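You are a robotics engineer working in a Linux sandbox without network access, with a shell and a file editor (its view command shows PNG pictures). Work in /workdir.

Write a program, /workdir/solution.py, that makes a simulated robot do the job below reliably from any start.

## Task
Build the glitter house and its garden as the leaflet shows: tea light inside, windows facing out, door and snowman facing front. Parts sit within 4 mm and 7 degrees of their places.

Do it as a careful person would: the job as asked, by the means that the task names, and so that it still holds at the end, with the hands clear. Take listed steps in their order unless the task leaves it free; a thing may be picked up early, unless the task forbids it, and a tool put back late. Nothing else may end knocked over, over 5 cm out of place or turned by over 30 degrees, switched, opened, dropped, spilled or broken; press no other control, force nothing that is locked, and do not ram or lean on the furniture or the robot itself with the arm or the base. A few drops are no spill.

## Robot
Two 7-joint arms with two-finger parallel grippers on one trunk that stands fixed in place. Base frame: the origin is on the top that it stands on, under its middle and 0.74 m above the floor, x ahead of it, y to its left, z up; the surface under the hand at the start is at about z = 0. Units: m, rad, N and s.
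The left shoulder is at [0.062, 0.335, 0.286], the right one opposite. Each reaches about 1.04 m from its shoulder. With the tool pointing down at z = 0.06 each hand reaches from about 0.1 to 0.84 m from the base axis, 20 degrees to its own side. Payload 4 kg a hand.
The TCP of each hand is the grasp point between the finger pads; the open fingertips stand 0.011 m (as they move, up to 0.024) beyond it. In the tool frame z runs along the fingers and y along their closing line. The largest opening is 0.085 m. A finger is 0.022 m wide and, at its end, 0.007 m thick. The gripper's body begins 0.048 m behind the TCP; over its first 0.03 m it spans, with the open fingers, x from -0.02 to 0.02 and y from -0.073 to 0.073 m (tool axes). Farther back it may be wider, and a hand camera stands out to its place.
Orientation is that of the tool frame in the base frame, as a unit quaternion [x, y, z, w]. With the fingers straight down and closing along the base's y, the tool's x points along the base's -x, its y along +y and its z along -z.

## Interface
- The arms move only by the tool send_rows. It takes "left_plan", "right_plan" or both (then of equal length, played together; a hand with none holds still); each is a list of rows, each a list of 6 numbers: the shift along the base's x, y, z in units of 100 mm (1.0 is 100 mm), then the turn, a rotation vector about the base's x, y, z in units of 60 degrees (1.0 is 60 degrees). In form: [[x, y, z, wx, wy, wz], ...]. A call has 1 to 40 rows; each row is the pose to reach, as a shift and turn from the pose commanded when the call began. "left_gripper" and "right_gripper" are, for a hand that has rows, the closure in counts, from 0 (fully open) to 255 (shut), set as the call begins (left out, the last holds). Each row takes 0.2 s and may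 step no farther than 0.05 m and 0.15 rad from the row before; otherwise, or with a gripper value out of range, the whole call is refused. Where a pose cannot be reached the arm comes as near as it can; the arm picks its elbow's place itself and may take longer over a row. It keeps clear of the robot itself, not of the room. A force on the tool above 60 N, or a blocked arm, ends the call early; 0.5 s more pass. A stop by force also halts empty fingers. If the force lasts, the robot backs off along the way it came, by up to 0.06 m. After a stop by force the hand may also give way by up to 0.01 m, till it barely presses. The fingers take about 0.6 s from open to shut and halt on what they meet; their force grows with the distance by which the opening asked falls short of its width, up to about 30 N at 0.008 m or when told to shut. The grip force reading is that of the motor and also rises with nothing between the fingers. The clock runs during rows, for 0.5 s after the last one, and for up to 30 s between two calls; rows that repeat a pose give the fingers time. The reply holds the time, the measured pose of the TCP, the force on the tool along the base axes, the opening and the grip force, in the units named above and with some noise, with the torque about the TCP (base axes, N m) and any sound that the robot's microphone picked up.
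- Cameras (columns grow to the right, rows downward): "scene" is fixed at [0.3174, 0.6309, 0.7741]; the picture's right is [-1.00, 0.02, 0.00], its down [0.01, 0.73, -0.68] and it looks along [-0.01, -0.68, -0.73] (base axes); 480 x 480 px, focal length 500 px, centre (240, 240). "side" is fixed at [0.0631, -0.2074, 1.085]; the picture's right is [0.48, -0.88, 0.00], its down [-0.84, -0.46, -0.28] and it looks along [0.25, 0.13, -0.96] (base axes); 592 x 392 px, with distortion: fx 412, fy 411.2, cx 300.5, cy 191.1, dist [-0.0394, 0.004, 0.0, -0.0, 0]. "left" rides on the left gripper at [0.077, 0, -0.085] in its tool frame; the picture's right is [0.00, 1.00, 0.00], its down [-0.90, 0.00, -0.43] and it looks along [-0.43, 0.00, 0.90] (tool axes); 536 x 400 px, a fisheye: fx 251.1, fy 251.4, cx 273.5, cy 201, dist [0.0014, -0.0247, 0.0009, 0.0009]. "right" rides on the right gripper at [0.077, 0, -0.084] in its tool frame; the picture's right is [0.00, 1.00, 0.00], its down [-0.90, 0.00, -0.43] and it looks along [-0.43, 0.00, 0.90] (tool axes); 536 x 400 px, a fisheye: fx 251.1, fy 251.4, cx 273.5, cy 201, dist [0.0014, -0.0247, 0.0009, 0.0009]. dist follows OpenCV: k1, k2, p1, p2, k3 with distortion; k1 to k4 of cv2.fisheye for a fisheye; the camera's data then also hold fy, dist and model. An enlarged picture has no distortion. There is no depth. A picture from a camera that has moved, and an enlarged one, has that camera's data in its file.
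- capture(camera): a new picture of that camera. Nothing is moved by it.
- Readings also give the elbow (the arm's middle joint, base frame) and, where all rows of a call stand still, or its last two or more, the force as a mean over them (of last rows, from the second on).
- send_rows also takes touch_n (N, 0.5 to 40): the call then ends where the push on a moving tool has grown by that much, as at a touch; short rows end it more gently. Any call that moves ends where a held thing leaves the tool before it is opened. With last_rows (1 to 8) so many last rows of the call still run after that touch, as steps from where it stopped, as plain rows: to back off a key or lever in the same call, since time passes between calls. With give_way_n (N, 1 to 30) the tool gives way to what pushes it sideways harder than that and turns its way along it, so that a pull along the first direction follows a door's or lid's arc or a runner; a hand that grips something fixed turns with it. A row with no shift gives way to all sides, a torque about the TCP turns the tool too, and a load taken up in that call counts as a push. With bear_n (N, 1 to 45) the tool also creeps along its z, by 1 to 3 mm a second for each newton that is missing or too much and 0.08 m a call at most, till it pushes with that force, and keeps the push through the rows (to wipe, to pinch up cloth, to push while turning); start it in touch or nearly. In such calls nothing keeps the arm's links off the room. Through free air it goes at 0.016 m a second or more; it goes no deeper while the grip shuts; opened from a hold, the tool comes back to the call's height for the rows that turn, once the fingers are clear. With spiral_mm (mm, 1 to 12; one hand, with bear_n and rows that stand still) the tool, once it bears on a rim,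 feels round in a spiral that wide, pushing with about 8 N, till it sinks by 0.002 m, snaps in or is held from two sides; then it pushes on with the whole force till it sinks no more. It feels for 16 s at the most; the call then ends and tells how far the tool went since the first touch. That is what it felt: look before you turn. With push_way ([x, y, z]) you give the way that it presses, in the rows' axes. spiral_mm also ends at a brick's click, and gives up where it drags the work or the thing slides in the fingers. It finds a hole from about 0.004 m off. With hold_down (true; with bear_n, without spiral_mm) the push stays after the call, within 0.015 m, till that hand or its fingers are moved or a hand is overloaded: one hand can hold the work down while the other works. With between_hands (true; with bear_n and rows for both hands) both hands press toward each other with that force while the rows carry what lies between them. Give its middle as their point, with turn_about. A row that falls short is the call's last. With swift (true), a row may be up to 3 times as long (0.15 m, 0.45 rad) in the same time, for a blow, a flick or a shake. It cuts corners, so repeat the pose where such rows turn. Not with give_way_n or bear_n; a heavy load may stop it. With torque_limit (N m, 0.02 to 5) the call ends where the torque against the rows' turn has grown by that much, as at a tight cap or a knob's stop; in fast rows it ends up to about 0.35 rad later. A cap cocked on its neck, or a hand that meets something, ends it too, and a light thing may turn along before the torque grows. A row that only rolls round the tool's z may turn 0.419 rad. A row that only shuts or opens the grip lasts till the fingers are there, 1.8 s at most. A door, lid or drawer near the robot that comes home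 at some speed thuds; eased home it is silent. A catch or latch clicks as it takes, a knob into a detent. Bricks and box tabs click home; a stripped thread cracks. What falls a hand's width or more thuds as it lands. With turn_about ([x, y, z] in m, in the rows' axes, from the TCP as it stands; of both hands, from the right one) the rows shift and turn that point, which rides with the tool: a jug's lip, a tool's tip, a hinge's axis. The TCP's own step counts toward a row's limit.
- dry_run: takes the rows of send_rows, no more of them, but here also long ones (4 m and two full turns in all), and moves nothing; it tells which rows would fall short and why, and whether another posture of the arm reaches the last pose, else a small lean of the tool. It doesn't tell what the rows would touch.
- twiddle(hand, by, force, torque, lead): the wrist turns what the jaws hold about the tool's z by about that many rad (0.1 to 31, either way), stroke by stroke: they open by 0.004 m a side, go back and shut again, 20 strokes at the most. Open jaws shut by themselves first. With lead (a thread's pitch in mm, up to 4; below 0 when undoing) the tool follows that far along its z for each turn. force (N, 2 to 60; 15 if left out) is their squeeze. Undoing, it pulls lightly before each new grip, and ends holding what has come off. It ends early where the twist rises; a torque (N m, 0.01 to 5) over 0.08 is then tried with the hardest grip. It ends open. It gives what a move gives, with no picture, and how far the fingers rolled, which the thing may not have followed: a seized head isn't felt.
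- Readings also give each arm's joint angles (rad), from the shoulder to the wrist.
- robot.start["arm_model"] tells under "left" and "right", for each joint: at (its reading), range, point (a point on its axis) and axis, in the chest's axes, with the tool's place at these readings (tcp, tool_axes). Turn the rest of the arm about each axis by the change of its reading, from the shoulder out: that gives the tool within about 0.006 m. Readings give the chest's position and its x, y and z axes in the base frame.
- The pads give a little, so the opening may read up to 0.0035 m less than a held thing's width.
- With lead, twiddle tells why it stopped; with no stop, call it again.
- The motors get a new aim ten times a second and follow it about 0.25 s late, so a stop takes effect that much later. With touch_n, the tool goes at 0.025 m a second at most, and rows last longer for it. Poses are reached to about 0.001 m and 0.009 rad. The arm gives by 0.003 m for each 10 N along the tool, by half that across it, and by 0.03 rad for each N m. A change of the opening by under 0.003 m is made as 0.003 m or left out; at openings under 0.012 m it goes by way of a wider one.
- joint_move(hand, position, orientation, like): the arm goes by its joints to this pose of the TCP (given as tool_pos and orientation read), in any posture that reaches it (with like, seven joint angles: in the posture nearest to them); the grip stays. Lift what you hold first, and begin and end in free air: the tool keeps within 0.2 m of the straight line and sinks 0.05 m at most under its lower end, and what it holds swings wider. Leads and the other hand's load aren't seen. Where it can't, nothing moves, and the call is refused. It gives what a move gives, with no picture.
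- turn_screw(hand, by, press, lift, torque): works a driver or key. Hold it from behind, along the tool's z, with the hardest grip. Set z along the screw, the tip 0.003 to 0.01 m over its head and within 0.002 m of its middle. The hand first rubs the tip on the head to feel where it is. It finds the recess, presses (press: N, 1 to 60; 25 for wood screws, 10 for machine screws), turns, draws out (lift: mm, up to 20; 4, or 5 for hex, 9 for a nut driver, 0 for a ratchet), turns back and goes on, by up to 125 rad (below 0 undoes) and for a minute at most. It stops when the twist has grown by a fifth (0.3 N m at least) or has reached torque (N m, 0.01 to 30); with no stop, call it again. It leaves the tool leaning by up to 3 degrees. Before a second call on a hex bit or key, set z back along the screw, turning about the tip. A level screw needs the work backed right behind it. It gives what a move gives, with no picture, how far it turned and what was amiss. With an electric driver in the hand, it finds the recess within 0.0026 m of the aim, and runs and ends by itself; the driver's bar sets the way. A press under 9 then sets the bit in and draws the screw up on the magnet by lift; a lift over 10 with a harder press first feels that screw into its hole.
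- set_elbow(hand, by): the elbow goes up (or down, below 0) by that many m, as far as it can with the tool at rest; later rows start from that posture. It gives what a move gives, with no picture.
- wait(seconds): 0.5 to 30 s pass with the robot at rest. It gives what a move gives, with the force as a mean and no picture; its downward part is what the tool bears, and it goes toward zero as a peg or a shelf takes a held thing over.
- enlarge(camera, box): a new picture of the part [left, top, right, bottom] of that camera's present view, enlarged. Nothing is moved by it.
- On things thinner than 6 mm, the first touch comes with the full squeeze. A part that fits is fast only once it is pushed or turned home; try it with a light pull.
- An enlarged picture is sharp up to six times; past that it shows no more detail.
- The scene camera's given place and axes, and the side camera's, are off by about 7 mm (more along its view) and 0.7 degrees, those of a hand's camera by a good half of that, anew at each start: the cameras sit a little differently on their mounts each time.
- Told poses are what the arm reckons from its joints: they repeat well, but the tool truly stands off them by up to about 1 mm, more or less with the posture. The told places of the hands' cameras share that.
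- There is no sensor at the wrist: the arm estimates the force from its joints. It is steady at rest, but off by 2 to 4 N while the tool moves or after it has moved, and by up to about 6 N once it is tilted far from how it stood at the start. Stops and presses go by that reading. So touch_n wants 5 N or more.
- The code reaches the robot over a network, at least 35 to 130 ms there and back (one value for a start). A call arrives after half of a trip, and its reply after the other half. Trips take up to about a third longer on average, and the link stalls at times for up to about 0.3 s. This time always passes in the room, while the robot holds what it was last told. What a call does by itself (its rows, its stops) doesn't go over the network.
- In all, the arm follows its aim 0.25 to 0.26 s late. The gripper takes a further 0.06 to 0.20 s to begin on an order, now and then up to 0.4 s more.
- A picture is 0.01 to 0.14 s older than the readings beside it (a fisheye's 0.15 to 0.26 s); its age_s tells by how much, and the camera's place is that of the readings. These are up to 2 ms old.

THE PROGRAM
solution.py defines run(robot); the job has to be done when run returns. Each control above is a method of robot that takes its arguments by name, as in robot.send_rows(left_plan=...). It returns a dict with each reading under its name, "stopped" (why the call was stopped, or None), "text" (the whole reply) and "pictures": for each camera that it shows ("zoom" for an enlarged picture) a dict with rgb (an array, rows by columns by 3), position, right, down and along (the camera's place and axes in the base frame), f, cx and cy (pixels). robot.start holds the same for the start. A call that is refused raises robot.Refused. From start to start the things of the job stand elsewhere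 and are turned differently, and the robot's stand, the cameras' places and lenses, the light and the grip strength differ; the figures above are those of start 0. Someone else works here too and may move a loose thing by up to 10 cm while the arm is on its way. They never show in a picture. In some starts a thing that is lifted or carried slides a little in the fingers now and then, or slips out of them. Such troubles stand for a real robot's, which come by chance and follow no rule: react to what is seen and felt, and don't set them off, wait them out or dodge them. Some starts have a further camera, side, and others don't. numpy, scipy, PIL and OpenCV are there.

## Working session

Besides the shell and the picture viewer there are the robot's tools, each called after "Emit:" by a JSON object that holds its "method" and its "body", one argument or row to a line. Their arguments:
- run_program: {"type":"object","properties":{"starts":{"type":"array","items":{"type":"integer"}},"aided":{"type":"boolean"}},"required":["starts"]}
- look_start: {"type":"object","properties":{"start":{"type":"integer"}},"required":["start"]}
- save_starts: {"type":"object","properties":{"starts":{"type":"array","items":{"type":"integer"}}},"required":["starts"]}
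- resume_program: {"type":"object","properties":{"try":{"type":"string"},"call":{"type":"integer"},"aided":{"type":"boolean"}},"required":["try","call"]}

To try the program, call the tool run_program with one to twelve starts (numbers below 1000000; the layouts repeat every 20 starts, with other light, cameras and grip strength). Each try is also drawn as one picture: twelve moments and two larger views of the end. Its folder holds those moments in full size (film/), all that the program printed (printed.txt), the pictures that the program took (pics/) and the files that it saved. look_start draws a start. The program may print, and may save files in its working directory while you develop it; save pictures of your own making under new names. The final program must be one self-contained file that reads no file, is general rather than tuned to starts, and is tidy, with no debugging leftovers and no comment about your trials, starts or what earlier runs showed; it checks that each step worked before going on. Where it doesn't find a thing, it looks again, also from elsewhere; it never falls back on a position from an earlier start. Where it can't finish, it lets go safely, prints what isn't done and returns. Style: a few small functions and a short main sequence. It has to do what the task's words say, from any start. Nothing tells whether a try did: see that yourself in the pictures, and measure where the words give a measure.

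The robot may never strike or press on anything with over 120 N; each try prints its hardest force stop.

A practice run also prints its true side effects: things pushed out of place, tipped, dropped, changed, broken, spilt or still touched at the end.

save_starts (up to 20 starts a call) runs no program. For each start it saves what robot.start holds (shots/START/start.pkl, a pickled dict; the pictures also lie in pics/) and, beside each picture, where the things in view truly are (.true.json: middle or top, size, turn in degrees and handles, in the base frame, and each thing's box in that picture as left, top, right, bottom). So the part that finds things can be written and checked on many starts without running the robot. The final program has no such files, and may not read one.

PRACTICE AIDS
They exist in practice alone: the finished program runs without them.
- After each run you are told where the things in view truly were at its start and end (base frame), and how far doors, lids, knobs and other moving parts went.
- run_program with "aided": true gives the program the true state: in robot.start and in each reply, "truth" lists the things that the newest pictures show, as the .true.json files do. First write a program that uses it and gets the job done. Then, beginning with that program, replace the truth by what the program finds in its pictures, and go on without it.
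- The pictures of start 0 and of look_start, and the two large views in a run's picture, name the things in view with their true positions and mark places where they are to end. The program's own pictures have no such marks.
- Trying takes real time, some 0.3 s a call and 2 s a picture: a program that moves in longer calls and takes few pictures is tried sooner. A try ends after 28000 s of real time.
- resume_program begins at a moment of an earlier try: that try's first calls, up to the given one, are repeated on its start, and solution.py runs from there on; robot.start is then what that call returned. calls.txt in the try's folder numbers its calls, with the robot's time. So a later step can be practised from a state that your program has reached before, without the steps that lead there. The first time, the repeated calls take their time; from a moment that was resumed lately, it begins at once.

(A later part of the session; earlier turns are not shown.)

View /workdir/pics/t.png

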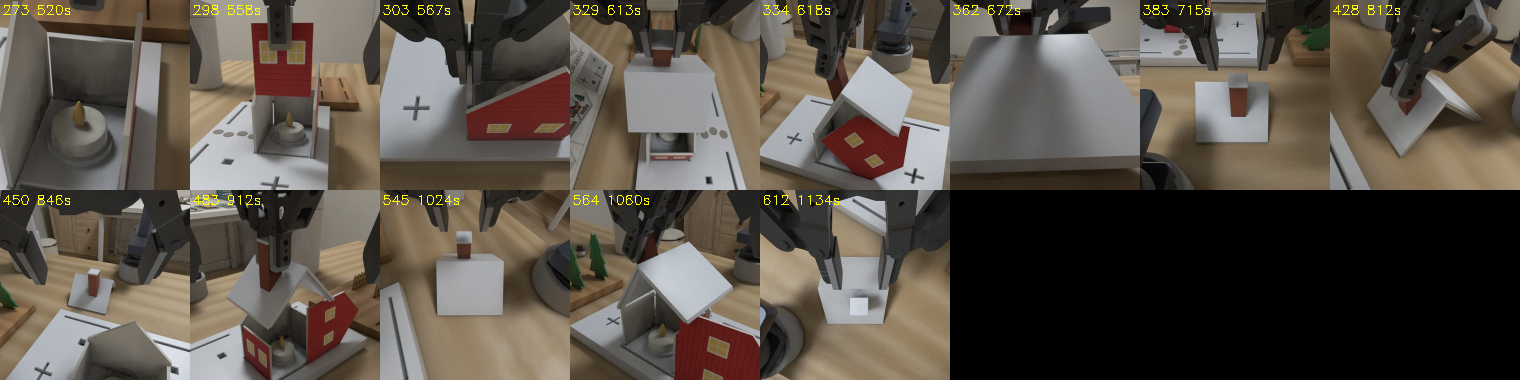

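```bash
cd /workdir; ls; wc -l src/*.py; ls tries 2>/dev/null | tail -5; cat src/h_building.py
```

```text
dev
pics
runs
shots
solution.py
src
start0
  236 src/a_geometry.py
  273 src/b_models.py
  447 src/c_vision.py
  175 src/d_robot.py
   74 src/e_routes.py
  234 src/f_finding.py
  137 src/g_planning.py
  218 src/h_building.py
 1794 total


# ---------------------------------------------------------------- building

DITHER = [(0, 0), (0, 1), (0, -1), (1.2, 0), (-1.2, 0)]  # where to try in turn while a part catches on the rim of its slot


class Builder(Cell):
    """Takes the parts to their seats."""

    def free_spots(self, part):
        """Places on the table between the arms, the roomiest first."""
        others = [t for t in self.scene + trunk() if t is not part]
        return sorted(itertools.product(range(130, 500, 30), range(-240, 241, 40)), key=lambda spot: 0.2 * spot[0] + 0.1 * abs(spot[1])
                      - min(t.shape.distance(part.shape, inv(t.T) @ pose(*spot, 20), 90) for t in others))

    def laid_out(self, part, attitude):
        """Poses on free places of the table, in an attitude that is turned all round."""
        turns = np.array([pose(yaw=yaw) @ attitude for yaw in range(0, 360, 30)])[:, :3, :3]
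        return [T for spot in self.free_spots(part)[:2] for T in set_down(part.shape, turns, np.tile(spot, (len(turns), 1)), [])]

    def stopovers(self, part):
        """Supports, and seats on them, from which a part can be gripped anew."""
        if part.rack:
            return [(part.rack, part.rack_slots)]
        attitudes = [pose(roll=tilt) @ pose(yaw=90) @ inv(part.level()) for tilt, _ in part.rests[:1 + part.rolls]]
        return [(self.table, self.laid_out(part, attitude)) for attitude in attitudes]

    def carry(self, arm, goal, gap=None):
        if not self.travel(arm, goal, gap):
            raise Trouble("there is no clear way")

    def pick(self, part, plan):
        """Takes a part from where it rests, or from the other hand."""
        arm, grip, giver = plan.arm, plan.grip, plan.giver and plan.giver.arm
        way = self.hand(arm, grip.width + PLAY).retreat(part.T @ grip.T)
        self.carry(arm, shifted(part.T @ grip.T, way * BACK_OFF), grip.width + PLAY)
        self.check(part, [self.view(a, part.middle(), part.shape.radius + 25) for a in (arm, giver) if a])
        goal = (part.T if giver else part.straightened()) @ grip.T @ pose(z=grip.dip)
        arm.glide(shifted(goal, way * (BACK_OFF - 15)), 46)
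        arm.glide(goal, 10)
        arm.width = grip.width
        if not arm.holds(part) or abs(arm.gap - grip.width) > 1.6 + 0.13 * grip.width:
            self.let_go(arm)
            raise Lost(part)
        part.put(arm.T @ inv(grip.T @ pose(z=grip.dip)), arm)
        if giver:
            self.let_go(giver)
            self.park(giver)
        arm.glide(shifted(arm.T, LIFT * UP), 6)

    def let_go(self, arm):
        arm.fingers(arm.width + PLAY)
        arm.glide(shifted(arm.T, self.hand(arm).retreat(arm.T) * BACK_OFF))

    def lay_down(self, arm):
        """Puts what a hand holds on a free place of the table, by touch."""
        part = self.load(arm)
        self.carry(arm, shifted(arm.T, np.r_[self.free_spots(part)[0], part.shape.radius + 40] - part.middle()))
        arm.follow(arm.line(arm.T, shifted(arm.T, -UP * self.hand(arm).lowest(arm.T)), 4), touch_n=8)
        part.put(part.T)
        self.let_go(arm)

    def measure(self, part, plan):
        """Fits the part, and what it is to sit on, to what both hands see."""
        focus = (part.middle() + moved(plan.support.T @ plan.seat, part.shape.middle) + part.T[:3, 3]) / 3
        radius = 0.8 * (part.shape.radius + norm(part.middle() - focus) + 30)
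        views = [self.view(arm, focus, radius) for arm in (plan.arm, self.other(plan.arm))]
        free = [(t, (0.5, 0.5, 0.5, 2, 2, 0.5) if t.carrier else (2, 2, 1, 0.1, 0.1, 1))
                for t in (plan.support.carrier, plan.support) if t not in (None, self.table)]
        closing = np.round(np.abs(plan.grip.T[:3, 1]))
        free.append((part, np.r_[4 - 4 * closing, 5 * closing] if part.carrier is plan.arm and plan.grip.width < 5 else part.freedom))
        missed = track(views, free, self.scene, [(views[:1], WOBBLE), (views[1:], WOBBLE * 1.5)])
        if missed:
            raise Lost(missed)

    def aim(self, part, plan, height):
        """Holds the part over its seat, by eye. Returns the plan with the grip as it truly is."""
        arm = plan.arm
        for _ in range(3):
            self.measure(part, plan)
            plan = plan._replace(grip=plan.grip._replace(T=inv(part.local)))
            goal, end = hand_pose(plan, height), hand_pose(plan)
            room = Hand(arm, arm.gap, self.obstacles(arm, self.other(arm))).clearance(end, 0)
            if turn_between(arm.T, goal) > 20 or arm.strain(end) > 1.1 or room < -1:
                raise Trouble("it has shifted too far in the hand")
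            if norm(moved(goal @ part.local, part.shape.outline) - moved(part.T, part.shape.outline), axis=1).max() < 3:
                break
            arm.glide(goal, 6)
        return plan

    def lower(self, part, plan, height, way):
        """Takes the part from a height over its seat down a way, given as offsets from the seat, and tries again where it catches."""
        arm = plan.arm
        for aside in DITHER:
            plan = self.aim(part, plan, height)
            seat = plan.seat @ pose(*aside)
            place, hold = plan.support.T @ frame(seat[:3, 3]), frame((0, 0, 0), seat[:3, :3]) @ plan.grip.T
            stations = [arm.T, *(place @ step @ hold for step in (pose(z=height), *way))]
            arm.follow([T for a, b in zip(stations, stations[1:]) for T in arm.line(a, b, 4)], touch_n=15)
            if not arm.holds(part):
                raise Lost(part)
            self.measure(part, plan)
            if (inv(plan.support.T) @ part.T - plan.seat - way[-1])[2, 3] < 2.3:
                return
            arm.glide(stations[1], 6)
        raise Trouble("it catches on its way in")

    def place(self, part, plan):
        arm = plan.arm
        plan = plan._replace(grip=plan.grip._replace(T=inv(part.local)))
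        hover = hover_height(plan, part, self.obstacles(arm))
        self.carry(arm, hand_pose(plan, hover + BACK_OFF))
        if plan.support is not self.table:
            board = plan.support.carrier or plan.support
            self.check(board, [self.view(arm, hand_pose(plan)[:3, 3], 120)])
        high = arm.T
        try:
            arm.glide(hand_pose(plan, hover + 25), 15)
            hands = [Thing("hand", hand_shape(round(arm.gap)), hand_pose(plan, height)) for height in (0, hover)]
            watcher = self.face(Thing(part.name, part.shape, plan.support.T @ plan.seat), [self.other(arm)],
                                part.watched_from[-1:], hands + arm.parts()[1:], arm.T[:3, 1], hover)
            part.watched_from.append(watcher.camera())
            heights = [hover, *(h for h in part.pauses if h < hover - 10)]
            for height, target in zip(heights, heights[1:]):
                self.lower(part, plan, height, [pose(z=target)])
            way_in = {part.support: part.way_in, part.rack: circling(RACK_TOP - RACK_SLOT_FLOOR)}.get(plan.support, [])
            self.lower(part, plan, heights[-1], way_in + [pose(z=-0.3)])
        except Trouble:
            arm.follow(arm.line(arm.T, shifted(arm.T, UP * (high - arm.T)[2, 3]), 6))
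            raise
        part.put(part.T)
        self.let_go(arm)
        self.measure(part, plan)
        part.settle()

    def move(self, part, setbacks):
        """Takes a part to its seat, or a step toward that. Tells whether there was a way."""
        self.park(*self.arms)
        plan = Planner(self, part, setbacks).choose()
        if plan and plan.giver:
            if part.carrier is not plan.giver.arm:
                self.pick(part, plan.giver)
            self.carry(plan.giver.arm, hand_pose(plan.giver))
        if plan:
            if part.carrier is not plan.arm:
                self.pick(part, plan)
            self.place(part, plan)
        return bool(plan)

    def install(self, part):
        """Brings a part to its seat, and tries again where a step fails."""
        setbacks = unseen = 0
        for _ in range(12):
            try:
                if part.carrier in self.arms and not part.carrier.holds(part):
                    part.put(shifted(part.T, UP * (20 - part.middle()[2])))
                    self.lost = part
                unseen = unseen + 1 if self.lost is part and part.carrier in self.arms else 0
                if unseen > 2:
                    self.lay_down(part.carrier)
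                if self.lost and self.lost.carrier not in self.arms:
                    self.find_again(self.lost)
                self.lost = None
                if part.carrier is part.support:
                    return
                if not self.move(part, int(setbacks)):
                    raise Stuck(f"there is no way to grip the {part.name}")
            except Lost as missing:
                self.lost = missing.args[0]
                setbacks += 0.5
            except Trouble as trouble:
                print(f"{part.name}: {trouble}")
                setbacks += 1
        raise Stuck(f"the {part.name} does not get to its place")

    def inspect(self):
        """Looks the finished model over from three sides, and closely at what seems amiss. Tells whether all is in place."""
        views = []
        for _ in range(3):
            views.append(self.look_at(self.base, 0, views))
        if track(views, [(self.base, self.base.freedom)], self.scene, [([view], WOBBLE) for view in views[1:]]):
            self.find_again(self.base)
            return False
        for part in self.parts:
            seat = part.local
            if sum(len(visible_edges(view, part, self.scene, 500)[0]) for view in views) > 60:
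                if track(views, [(part, part.freedom)], self.scene) or not part.settle():
                    part.put(part.support.T @ seat)
                    if not self.examine(part) or not part.settle():
                        self.find_again(part)
        return all(part.carrier is part.support for part in self.parts)

    def finish(self, arm):
        if self.load(arm):
            self.lay_down(arm)
        self.park(arm)


def run(robot):
    builder = Builder(robot)
    try:
        builder.survey()
        for _ in range(3):
            for part in builder.parts:
                builder.install(part)
            if builder.inspect():
                break
        else:
            raise Stuck("the parts do not stay in their places")
    except (Trouble, Stuck) as trouble:
        missing = [part.name for part in builder.parts if part.carrier is not part.support or part is builder.lost]
        print(f"Stopped, as {trouble}. Not in place: {', '.join(missing)}.")
    for arm in builder.arms:
        try:
            builder.finish(arm)
        except Trouble as trouble:
            print(f"The {arm.side} hand is not clear, as {trouble}.")
```

```bash
cd /workdir; cat src/g_planning.py; cat dev/hook.py; cat dev/lg.sh
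```

```text
# ---------------------------------------------------------------- choosing grips

PLAY, LIFT, MEETING_HEIGHT = 12.0, 22.0, 290.0
Plan = namedtuple("Plan", "arm grip support seat giver", defaults=[None])


def hand_pose(plan, height=0):
    """The pose of the hand that holds the part at a height over the plan's seat."""
    return plan.support.T @ pose(z=height) @ plan.seat @ plan.grip.T


def hover_height(plan, part, obstacles):
    """The least height over the seat from which on the part and the hand are clear of everything."""
    hand = Hand(plan.arm, plan.grip.width, obstacles, (part.shape, inv(plan.grip.T)))
    clear = [hand.clearance(hand_pose(plan, height), 5) >= 5 for height in range(8, 160, 3)]
    return next((8 + 3 * k for k in range(len(clear)) if all(clear[k:k + 10])), 160)


class Planner:
    """Finds the arm, grip and seat for a part that leave the most room and strain the least."""

    def __init__(self, cell, part, setbacks):
        self.cell, self.part, self.setbacks, self.rooms = cell, part, setbacks, {}
        self.holder = part.carrier if part.carrier in cell.arms else None
        self.obstacles = {arm: cell.obstacles(arm, part, self.holder) for arm in cell.arms}

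    def tightness(self, arm, width, T):
        """A cost for the want of room round a grip at the pose T: open, and shut on the way straight up."""
        key = arm, width, *np.round(T[:3] * (50, 50, 50, 1)).flat
        if key not in self.rooms:
            least, shut = Hand(arm, width + PLAY, self.obstacles[arm]).clearance(T, 8), Hand(arm, width, self.obstacles[arm])
            for rise in range(0, 60, 12):
                least = shut.clearance(shifted(T, rise * UP), least) if least > 1 else 0
            self.rooms[key] = least
        return 60 / self.rooms[key] - 60 / 8 if self.rooms[key] > 1 else np.inf

    def tight_at_start(self, plan):
        if self.holder:
            return 0
        fouls = hand_shape(plan.grip.width + 4).distance(self.part.shape, inv(plan.grip.T), 0) < -0.5
        return np.inf if fouls else self.tightness(plan.arm, plan.grip.width, self.part.T @ plan.grip.T)

    def tight_at_end(self, plan):
        return self.tightness(plan.arm, plan.grip.width, hand_pose(plan))

    def takes(self, grips):
        """The ways to take the part as it is now, as cost, arm and grip."""
        if self.holder:
            return [(0, self.holder, Grip(inv(self.part.local), self.holder.width, 0))]
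        whims = np.random.default_rng(self.setbacks).uniform(0, 10 * self.setbacks, len(grips))  # lets a failed grip give way
        grips = [grip._replace(T=self.part.level() @ grip.T, cost=grip.cost + whim) for grip, whim in zip(grips, whims)]
        return [(grip.cost + arm.effort(self.part.T @ grip.T), arm, grip) for arm in self.cell.arms for grip in grips]

    def plans(self, takes, support, seats):
        plans = [(cost + 4 * k * (len(seats) < 5), Plan(arm, grip, support, seat))
                 for cost, arm, grip in takes if cost < np.inf for k, seat in enumerate(seats)]
        return [(cost + plan.arm.effort(hand_pose(plan)), plan) for cost, plan in plans]

    def workable(self, plan):
        """Whether the arm has a clear way to the part, on to the seat and out again."""
        arm, grip, part, obstacles = plan.arm, plan.grip, self.part, self.obstacles[plan.arm]
        rest, seat = plan.giver.seat if plan.giver else part.T, plan.support.T @ plan.seat
        hover, loaded = hover_height(plan, part, obstacles), Hand(arm, grip.width, obstacles, (part.shape, inv(grip.T)))
        start, over, low, goal = rest @ grip.T, *(hand_pose(plan, height) for height in (hover + BACK_OFF, hover, 0))

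        def empty(place):
            return Hand(arm, grip.width + PLAY, obstacles + [Thing(part.name, part.shape, place)])

        there = [] if arm is self.holder else empty(rest).approach(start)
        down = there is not None and loaded.passes(arm.line(over, low, 15), 3)
        across = down and next(loaded.routes(shifted(start, LIFT * UP), over), None)
        out = across and list(itertools.islice(empty(seat).ways_out(goal), 1))
        return out and arm.reaches(there + [start] + across + [goal] + out)

    def best(self, grips, support, seats, *penalties):
        ranked = best_first(self.plans(self.takes(grips), support, seats), self.tight_at_start, self.tight_at_end, *penalties)
        return next(filter(self.workable, itertools.islice(ranked, 20)), None)

    def direct(self):
        return self.best(self.part.grips, self.part.support, self.part.seats)

    def dead_end(self, plan):
        """A cost that bars a stopover from which the part cannot go straight to its seat."""
        key = plan.seat.tobytes()
        if key not in self.rooms:
            onward = copy.copy(self)
            onward.part, onward.holder = copy.copy(self.part), None
            onward.part.put(plan.support.T @ plan.seat)
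            self.rooms[key] = 0 if onward.direct() else np.inf
        return self.rooms[key]

    def by_stopover(self):
        grips = self.part.grips + self.part.spare_grips
        return next(filter(None, (self.best(grips, *stopover, self.dead_end) for stopover in self.cell.stopovers(self.part))), None)

    def meetings(self, give, take):
        """Pairs of a cost and the taker's plan, for poses in which one hand can hold the part out to the other."""
        a, b = give.grip.T, take.grip.T
        giving, taking = (hand_shape(round(plan.grip.width + PLAY)) for plan in (give, take))
        between = [inv(a) @ b @ pose(z=-back) for back in (0, 20, 40)]
        gaps = (min(giving.distance(taking, T, 6), taking.distance(giving, inv(T), 6)) for T in between)
        if angle(a[:3, 2], b[:3, 2]) < 55 or any(gap < 6 for gap in gaps):
            return []
        up, left = -unit(a[:3, 2] + b[:3, 2]), unit(b[:3, 2] - a[:3, 2]) * give.arm.sign
        upright = frame((0, 0, 0), np.array([np.cross(left, up), left, up])) @ frame(-(a[:3, 3] + b[:3, 3]) / 2)
        seats = [pose(x, y, MEETING_HEIGHT, yaw, pitch) @ upright
                 for x, y, yaw, pitch in itertools.product((260, 380), (-120, 0, 120), (0, -30, 30), (0, -30))]
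        costs = [give.arm.effort(seat @ a) + take.arm.effort(seat @ b) for seat in seats]
        return [(costs[k], take._replace(giver=give._replace(seat=seats[k]))) for k in np.argsort(costs)[:2]]

    def handed_over(self):
        part, pairs = self.part, []
        gives = [(cost, Plan(arm, grip, self.cell.table, None)) for cost, arm, grip in self.takes(part.spare_grips + part.grips)]
        for arm in self.cell.arms:
            own = list(itertools.islice(best_first([(c, p) for c, p in gives if p.arm is not arm], self.tight_at_start), 8))
            seated = self.plans([(grip.cost, arm, grip) for grip in part.grips * bool(own)], part.support, part.seats)
            for k, take in enumerate(itertools.islice(best_first(seated, self.tight_at_end), 12)):
                for j, give in enumerate(own):
                    ends = 2 * j + k + self.tight_at_start(give) + self.tight_at_end(take) + give.arm.effort(part.T @ give.grip.T)
                    pairs += [(cost + ends, plan) for cost, plan in self.meetings(give, take)]
        return next((p for p in itertools.islice(best_first(pairs), 20) if self.workable(p.giver) and self.workable(p)), None)

    def into_the_open(self):
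        part = self.part
        if part.carrier:
            return None
        return self.best(part.grips + part.spare_grips + chance_pinches(part), self.cell.table, self.cell.laid_out(part, part.T))

    def choose(self):
        """Straight to the seat if that can be done; else to where it can be gripped anew, by way of the other hand, or to more room.

        A hold that has failed once is given up for a new one.
        """
        ways = [self.direct, self.by_stopover][::-1 if self.holder and self.setbacks else 1] + [self.handed_over, self.into_the_open]
        return next(filter(None, (way() for way in ways)), None)


# ---- development hook: logs only
import pickle, sys, time, traceback
LOG, SNAPS, STATE = open('log.txt', 'w'), [], {'t': 0, 'n': 0, 'truth': {}, 'cell': None}
NAMES = {'tea light': 'battery tea light', 'roof': 'house roof', 'base': 'snowy base', 'left wall': 'side wall', 'right wall': 'side wall', 'left fence': 'picket fence', 'right fence': 'picket fence'}
def note(*a): print(f"{STATE['n']:4d} {STATE['t']:6.1f}", *a, file=LOG, flush=True)
def v6(T): return np.round(np.r_[T[:3, 3], Rotation.from_matrix(T[:3, :3]).as_rotvec(degrees=True)], 1).tolist()
def true_off(t):
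    name = NAMES.get(t.name, t.name.replace('left ', '').replace('right ', ''))
    c = [q for q in STATE['truth'] if q['name'] == name]
    if not c: return ''
    m = moved(t.T, t.shape.middle * ((0, 0, 1) if 'head' in name else 1)); q = min(c, key=lambda q: norm(np.array(q['centre']) * 1000 - m))
    return f"true{np.round(np.array(q['centre']) * 1000 - m, 1).tolist()} y{q['yaw']}/{np.degrees(np.arctan2(t.T[1, 0], t.T[0, 0])):.0f} t{q['tilt']}/{angle(t.T[:3, 2], UP):.1f}"
_call = Arm.call
def call(self, control, **k):
    try: r = _call(self, control, **k)
    except Trouble as e: note('REFUSED', str(e)[:200]); raise
    STATE['n'] += 1; STATE['t'] = r.get('t', STATE['t'])
    if control == 'enlarge': STATE['truth'] = r.get('truth', {})
    if control == 'dry_run' and 'fall short' in r['text']: note('  dry:', r['text'][:170])
    if control in ('send_rows', 'joint_move'):
        s = self.side; snd = [l for l in r['text'].split('\n') if 'sound' in l or 'hear' in l]
        rows = k.get(s + '_plan')
        if rows:
            w = np.array(rows[-1]); G = frame(self.T[:3, 3] + w[:3] * 100, Rotation.from_rotvec(w[3:] * np.pi / 3).as_matrix() @ self.T[:3, :3])
            A = frame(np.array(r[s + '_tool_pos']) * 1000, Rotation.from_quat(r[s + '_orientation']).as_matrix())
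            if not r['stopped'] and (norm((G - A)[:3, 3]) > 3 or turn_between(G, A) > 2): note('  SHORT', np.round((A - G)[:3, 3], 1), round(turn_between(G, A), 1), np.round(np.degrees(r[s + '_joint angles'])), len(rows))
        if r['stopped'] or snd or 'touch_n' in k or sys._getframe(2).f_code.co_name == 'holds' or control == 'joint_move':
            note(' ', control, s, 'gap', round(r[s + '_finger_gap'] * 1000, 1), r[s + '_gripper_force'], 'F', r[s + '_force'], 'z', round(r[s + '_tool_pos'][2] * 1000, 1), r['stopped'] or '', snd or '')
    return r
Arm.call = call
def snap(label, views, free, scene, windows, loose):
    things = list(scene) + [t for t, _ in free if t not in scene]
    vs = [dict(jpg=cv2.imencode('.jpg', v.raw, [1, 96, cv2.IMWRITE_JPEG_SAMPLING_FACTOR, cv2.IMWRITE_JPEG_SAMPLING_FACTOR_444])[1], told=v.told, local=v.local, mount=v.mount, f=v.f, centre=v.centre, side=v.arm.side, white=v.arm.white, state=getattr(v, 'state', None)) for v in views]
    SNAPS.append(dict(truth=STATE['truth'], label=label, n=STATE['n'], views=vs, things=[(t.name, t.T, t.carrier.name if isinstance(t.carrier, Thing) else None) for t in things],
                      free=[(t.name, s) for t, s in free], windows=windows, loose=[([views.index(v) for v in g], s) for g, s in loose]))
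_view = Cell.view
def view(self, *a):
    v = _view(self, *a); v.state = [(b.T, b.gap, b.elbow) for b in self.arms]; STATE['cell'] = self; return v
Cell.view = view
_refine = refine
def refine(views, free, scene, windows=(5, 2.5, 1.2, 0.6), loose=()):
    fr = sys._getframe(1)
    while fr.f_code.co_name in ('fit', 'track'): fr = fr.f_back
    label = fr.f_code.co_name.replace('fit_closely', 'examine'); before = [t.T for t, _ in free]; cams = [g[0].T for g, _ in loose]
    if label == 'has_slid': return _refine(views, free, scene, windows, loose)
    new = not (SNAPS and STATE.get('last') is views[-1])
    if new and (len(views) < 5 or label == 'calibrate'): snap(label, views, free, scene, windows, loose)
    STATE['last'] = views[-1]
    out = _refine(views, free, scene, windows, loose)
    p = free[-1][0]; rel = ''
    if label == 'measure':
        plan = fr.f_locals['plan']; w = v6(inv(plan.support.T @ plan.seat) @ p.T); rel = f' seat{w[:5] if p.round else w}'
    if label == 'locate_camera': note('camera', v6(inv(views[0].told) @ views[0].local), round(out[0], 2))
    elif label != 'examine': note(f'#{len(SNAPS) - 1}', label + '!WIDE' * (windows[0] == 15), ' | '.join(f"{t.name} {s:.2f}" + (f" d{v6(inv(b) @ t.T)} {true_off(t)}" if t is p else f" {true_off(t).split(' y')[0]}") for (t, _), b, s in zip(free, before, out)) + rel)
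    else: STATE.setdefault('edges', []).append(round(float(out[-1]), 2))
    return out
def logged(cls, name, text):
    old = getattr(cls, name)
    def new(self, *a, **k):
        try: r = old(self, *a, **k)
        except Trouble as e: note(name, 'RAISED', type(e).__name__, getattr(e.args[0], 'name', e.args[0])); raise
        note(name, text(self, r, *a)); return r
    setattr(cls, name, new)
_spot = Cell.spot
def spot(self, thing, views, *a):
    if STATE.get('spotted') is not views[-1] and self.parts[0] in self.scene and len(views) < 5: snap('spot', views, [(thing, thing.freedom)], self.scene, (5, 2, 1), [])
    STATE['spotted'] = views[-1]
    return _spot(self, thing, views, *a)
Cell.spot = spot
logged(Cell, 'spot', lambda s, r, t, *a: f'#{len(SNAPS) - 1} {t.name} {r:.2f} {v6(t.T)}')
logged(Cell, 'fit_closely', lambda s, r, t, v, kind: f"#{len(SNAPS) - 1} examine {t.name} {max(STATE.pop('edges'))} {len(v)}v {r} col {colour_fit(t, v, s.scene):.2f} {v6(t.T)} {true_off(t)}")
def plan_text(t, p):
    if not p: return f'{t.name} NONE'
    rest = p.giver.seat if p.giver else t.T
    return (f"HANDOVER [{plan_text(t, p.giver)}] " if p.giver else '') + f"{t.name} {p.arm.side} on {p.support.name} lean {angle((rest @ p.grip.T)[:3, 2], -UP):.0f}/{angle((p.support.T @ p.seat @ p.grip.T)[:3, 2], -UP):.0f} grip {np.round(moved(p.grip.T, UP * (fingertip(p.grip.width) - 11))).tolist()}"
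logged(Planner, 'choose', lambda s, p: plan_text(s.part, p))
_slid = has_slid
def has_slid(part, freedom, start, *a):
    r = _slid(part, freedom, start, *a)
    if r: note('SLID', part.name, v6(inv(start) @ part.T))
    return r
logged(Builder, 'inspect', lambda s, r: r)
logged(Builder, 'lower', lambda s, r, t, p, h, g: f'{h}->{g[-1][2, 3]}')
logged(Builder, 'pick', lambda s, r, t, p: t.name)
logged(Builder, 'place', lambda s, r, t, p: t.name)
logged(Builder, 'install', lambda s, r, t: f'{t.name} DONE')
_print = print
def print(*a, **k):
    if 'file' not in k: note('PRINT', *a)
    _print(*a, **k)
logged(Cell, 'find_again', lambda s, r, t: t.name)
_run = run
def run(robot):
    t0 = time.time()
    try: _run(robot)
    except Exception: note(traceback.format_exc()); print(traceback.format_exc()[-400:])
    finally:
        pickle.dump(SNAPS, open('snaps.pkl', 'wb')); note('END real', round(time.time() - t0), 'cpu', round(time.process_time()))
# dev/lg.sh RUN from-pattern count : compact log excerpt
grep -m1 -A${3:-20} -- "$2" runs/$1/log.txt | sed -e 's/, /,/g' -e 's/-0\.0\b/0/g' -e 's/\b0\.0\b/0/g' -e 's/send_rows //' -e 's/measure //' -e 's/  */ /g' -e 's/; the commanded pose.*//' -e 's/stopped in row/row/' | cut -c1-${4:-230}
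```

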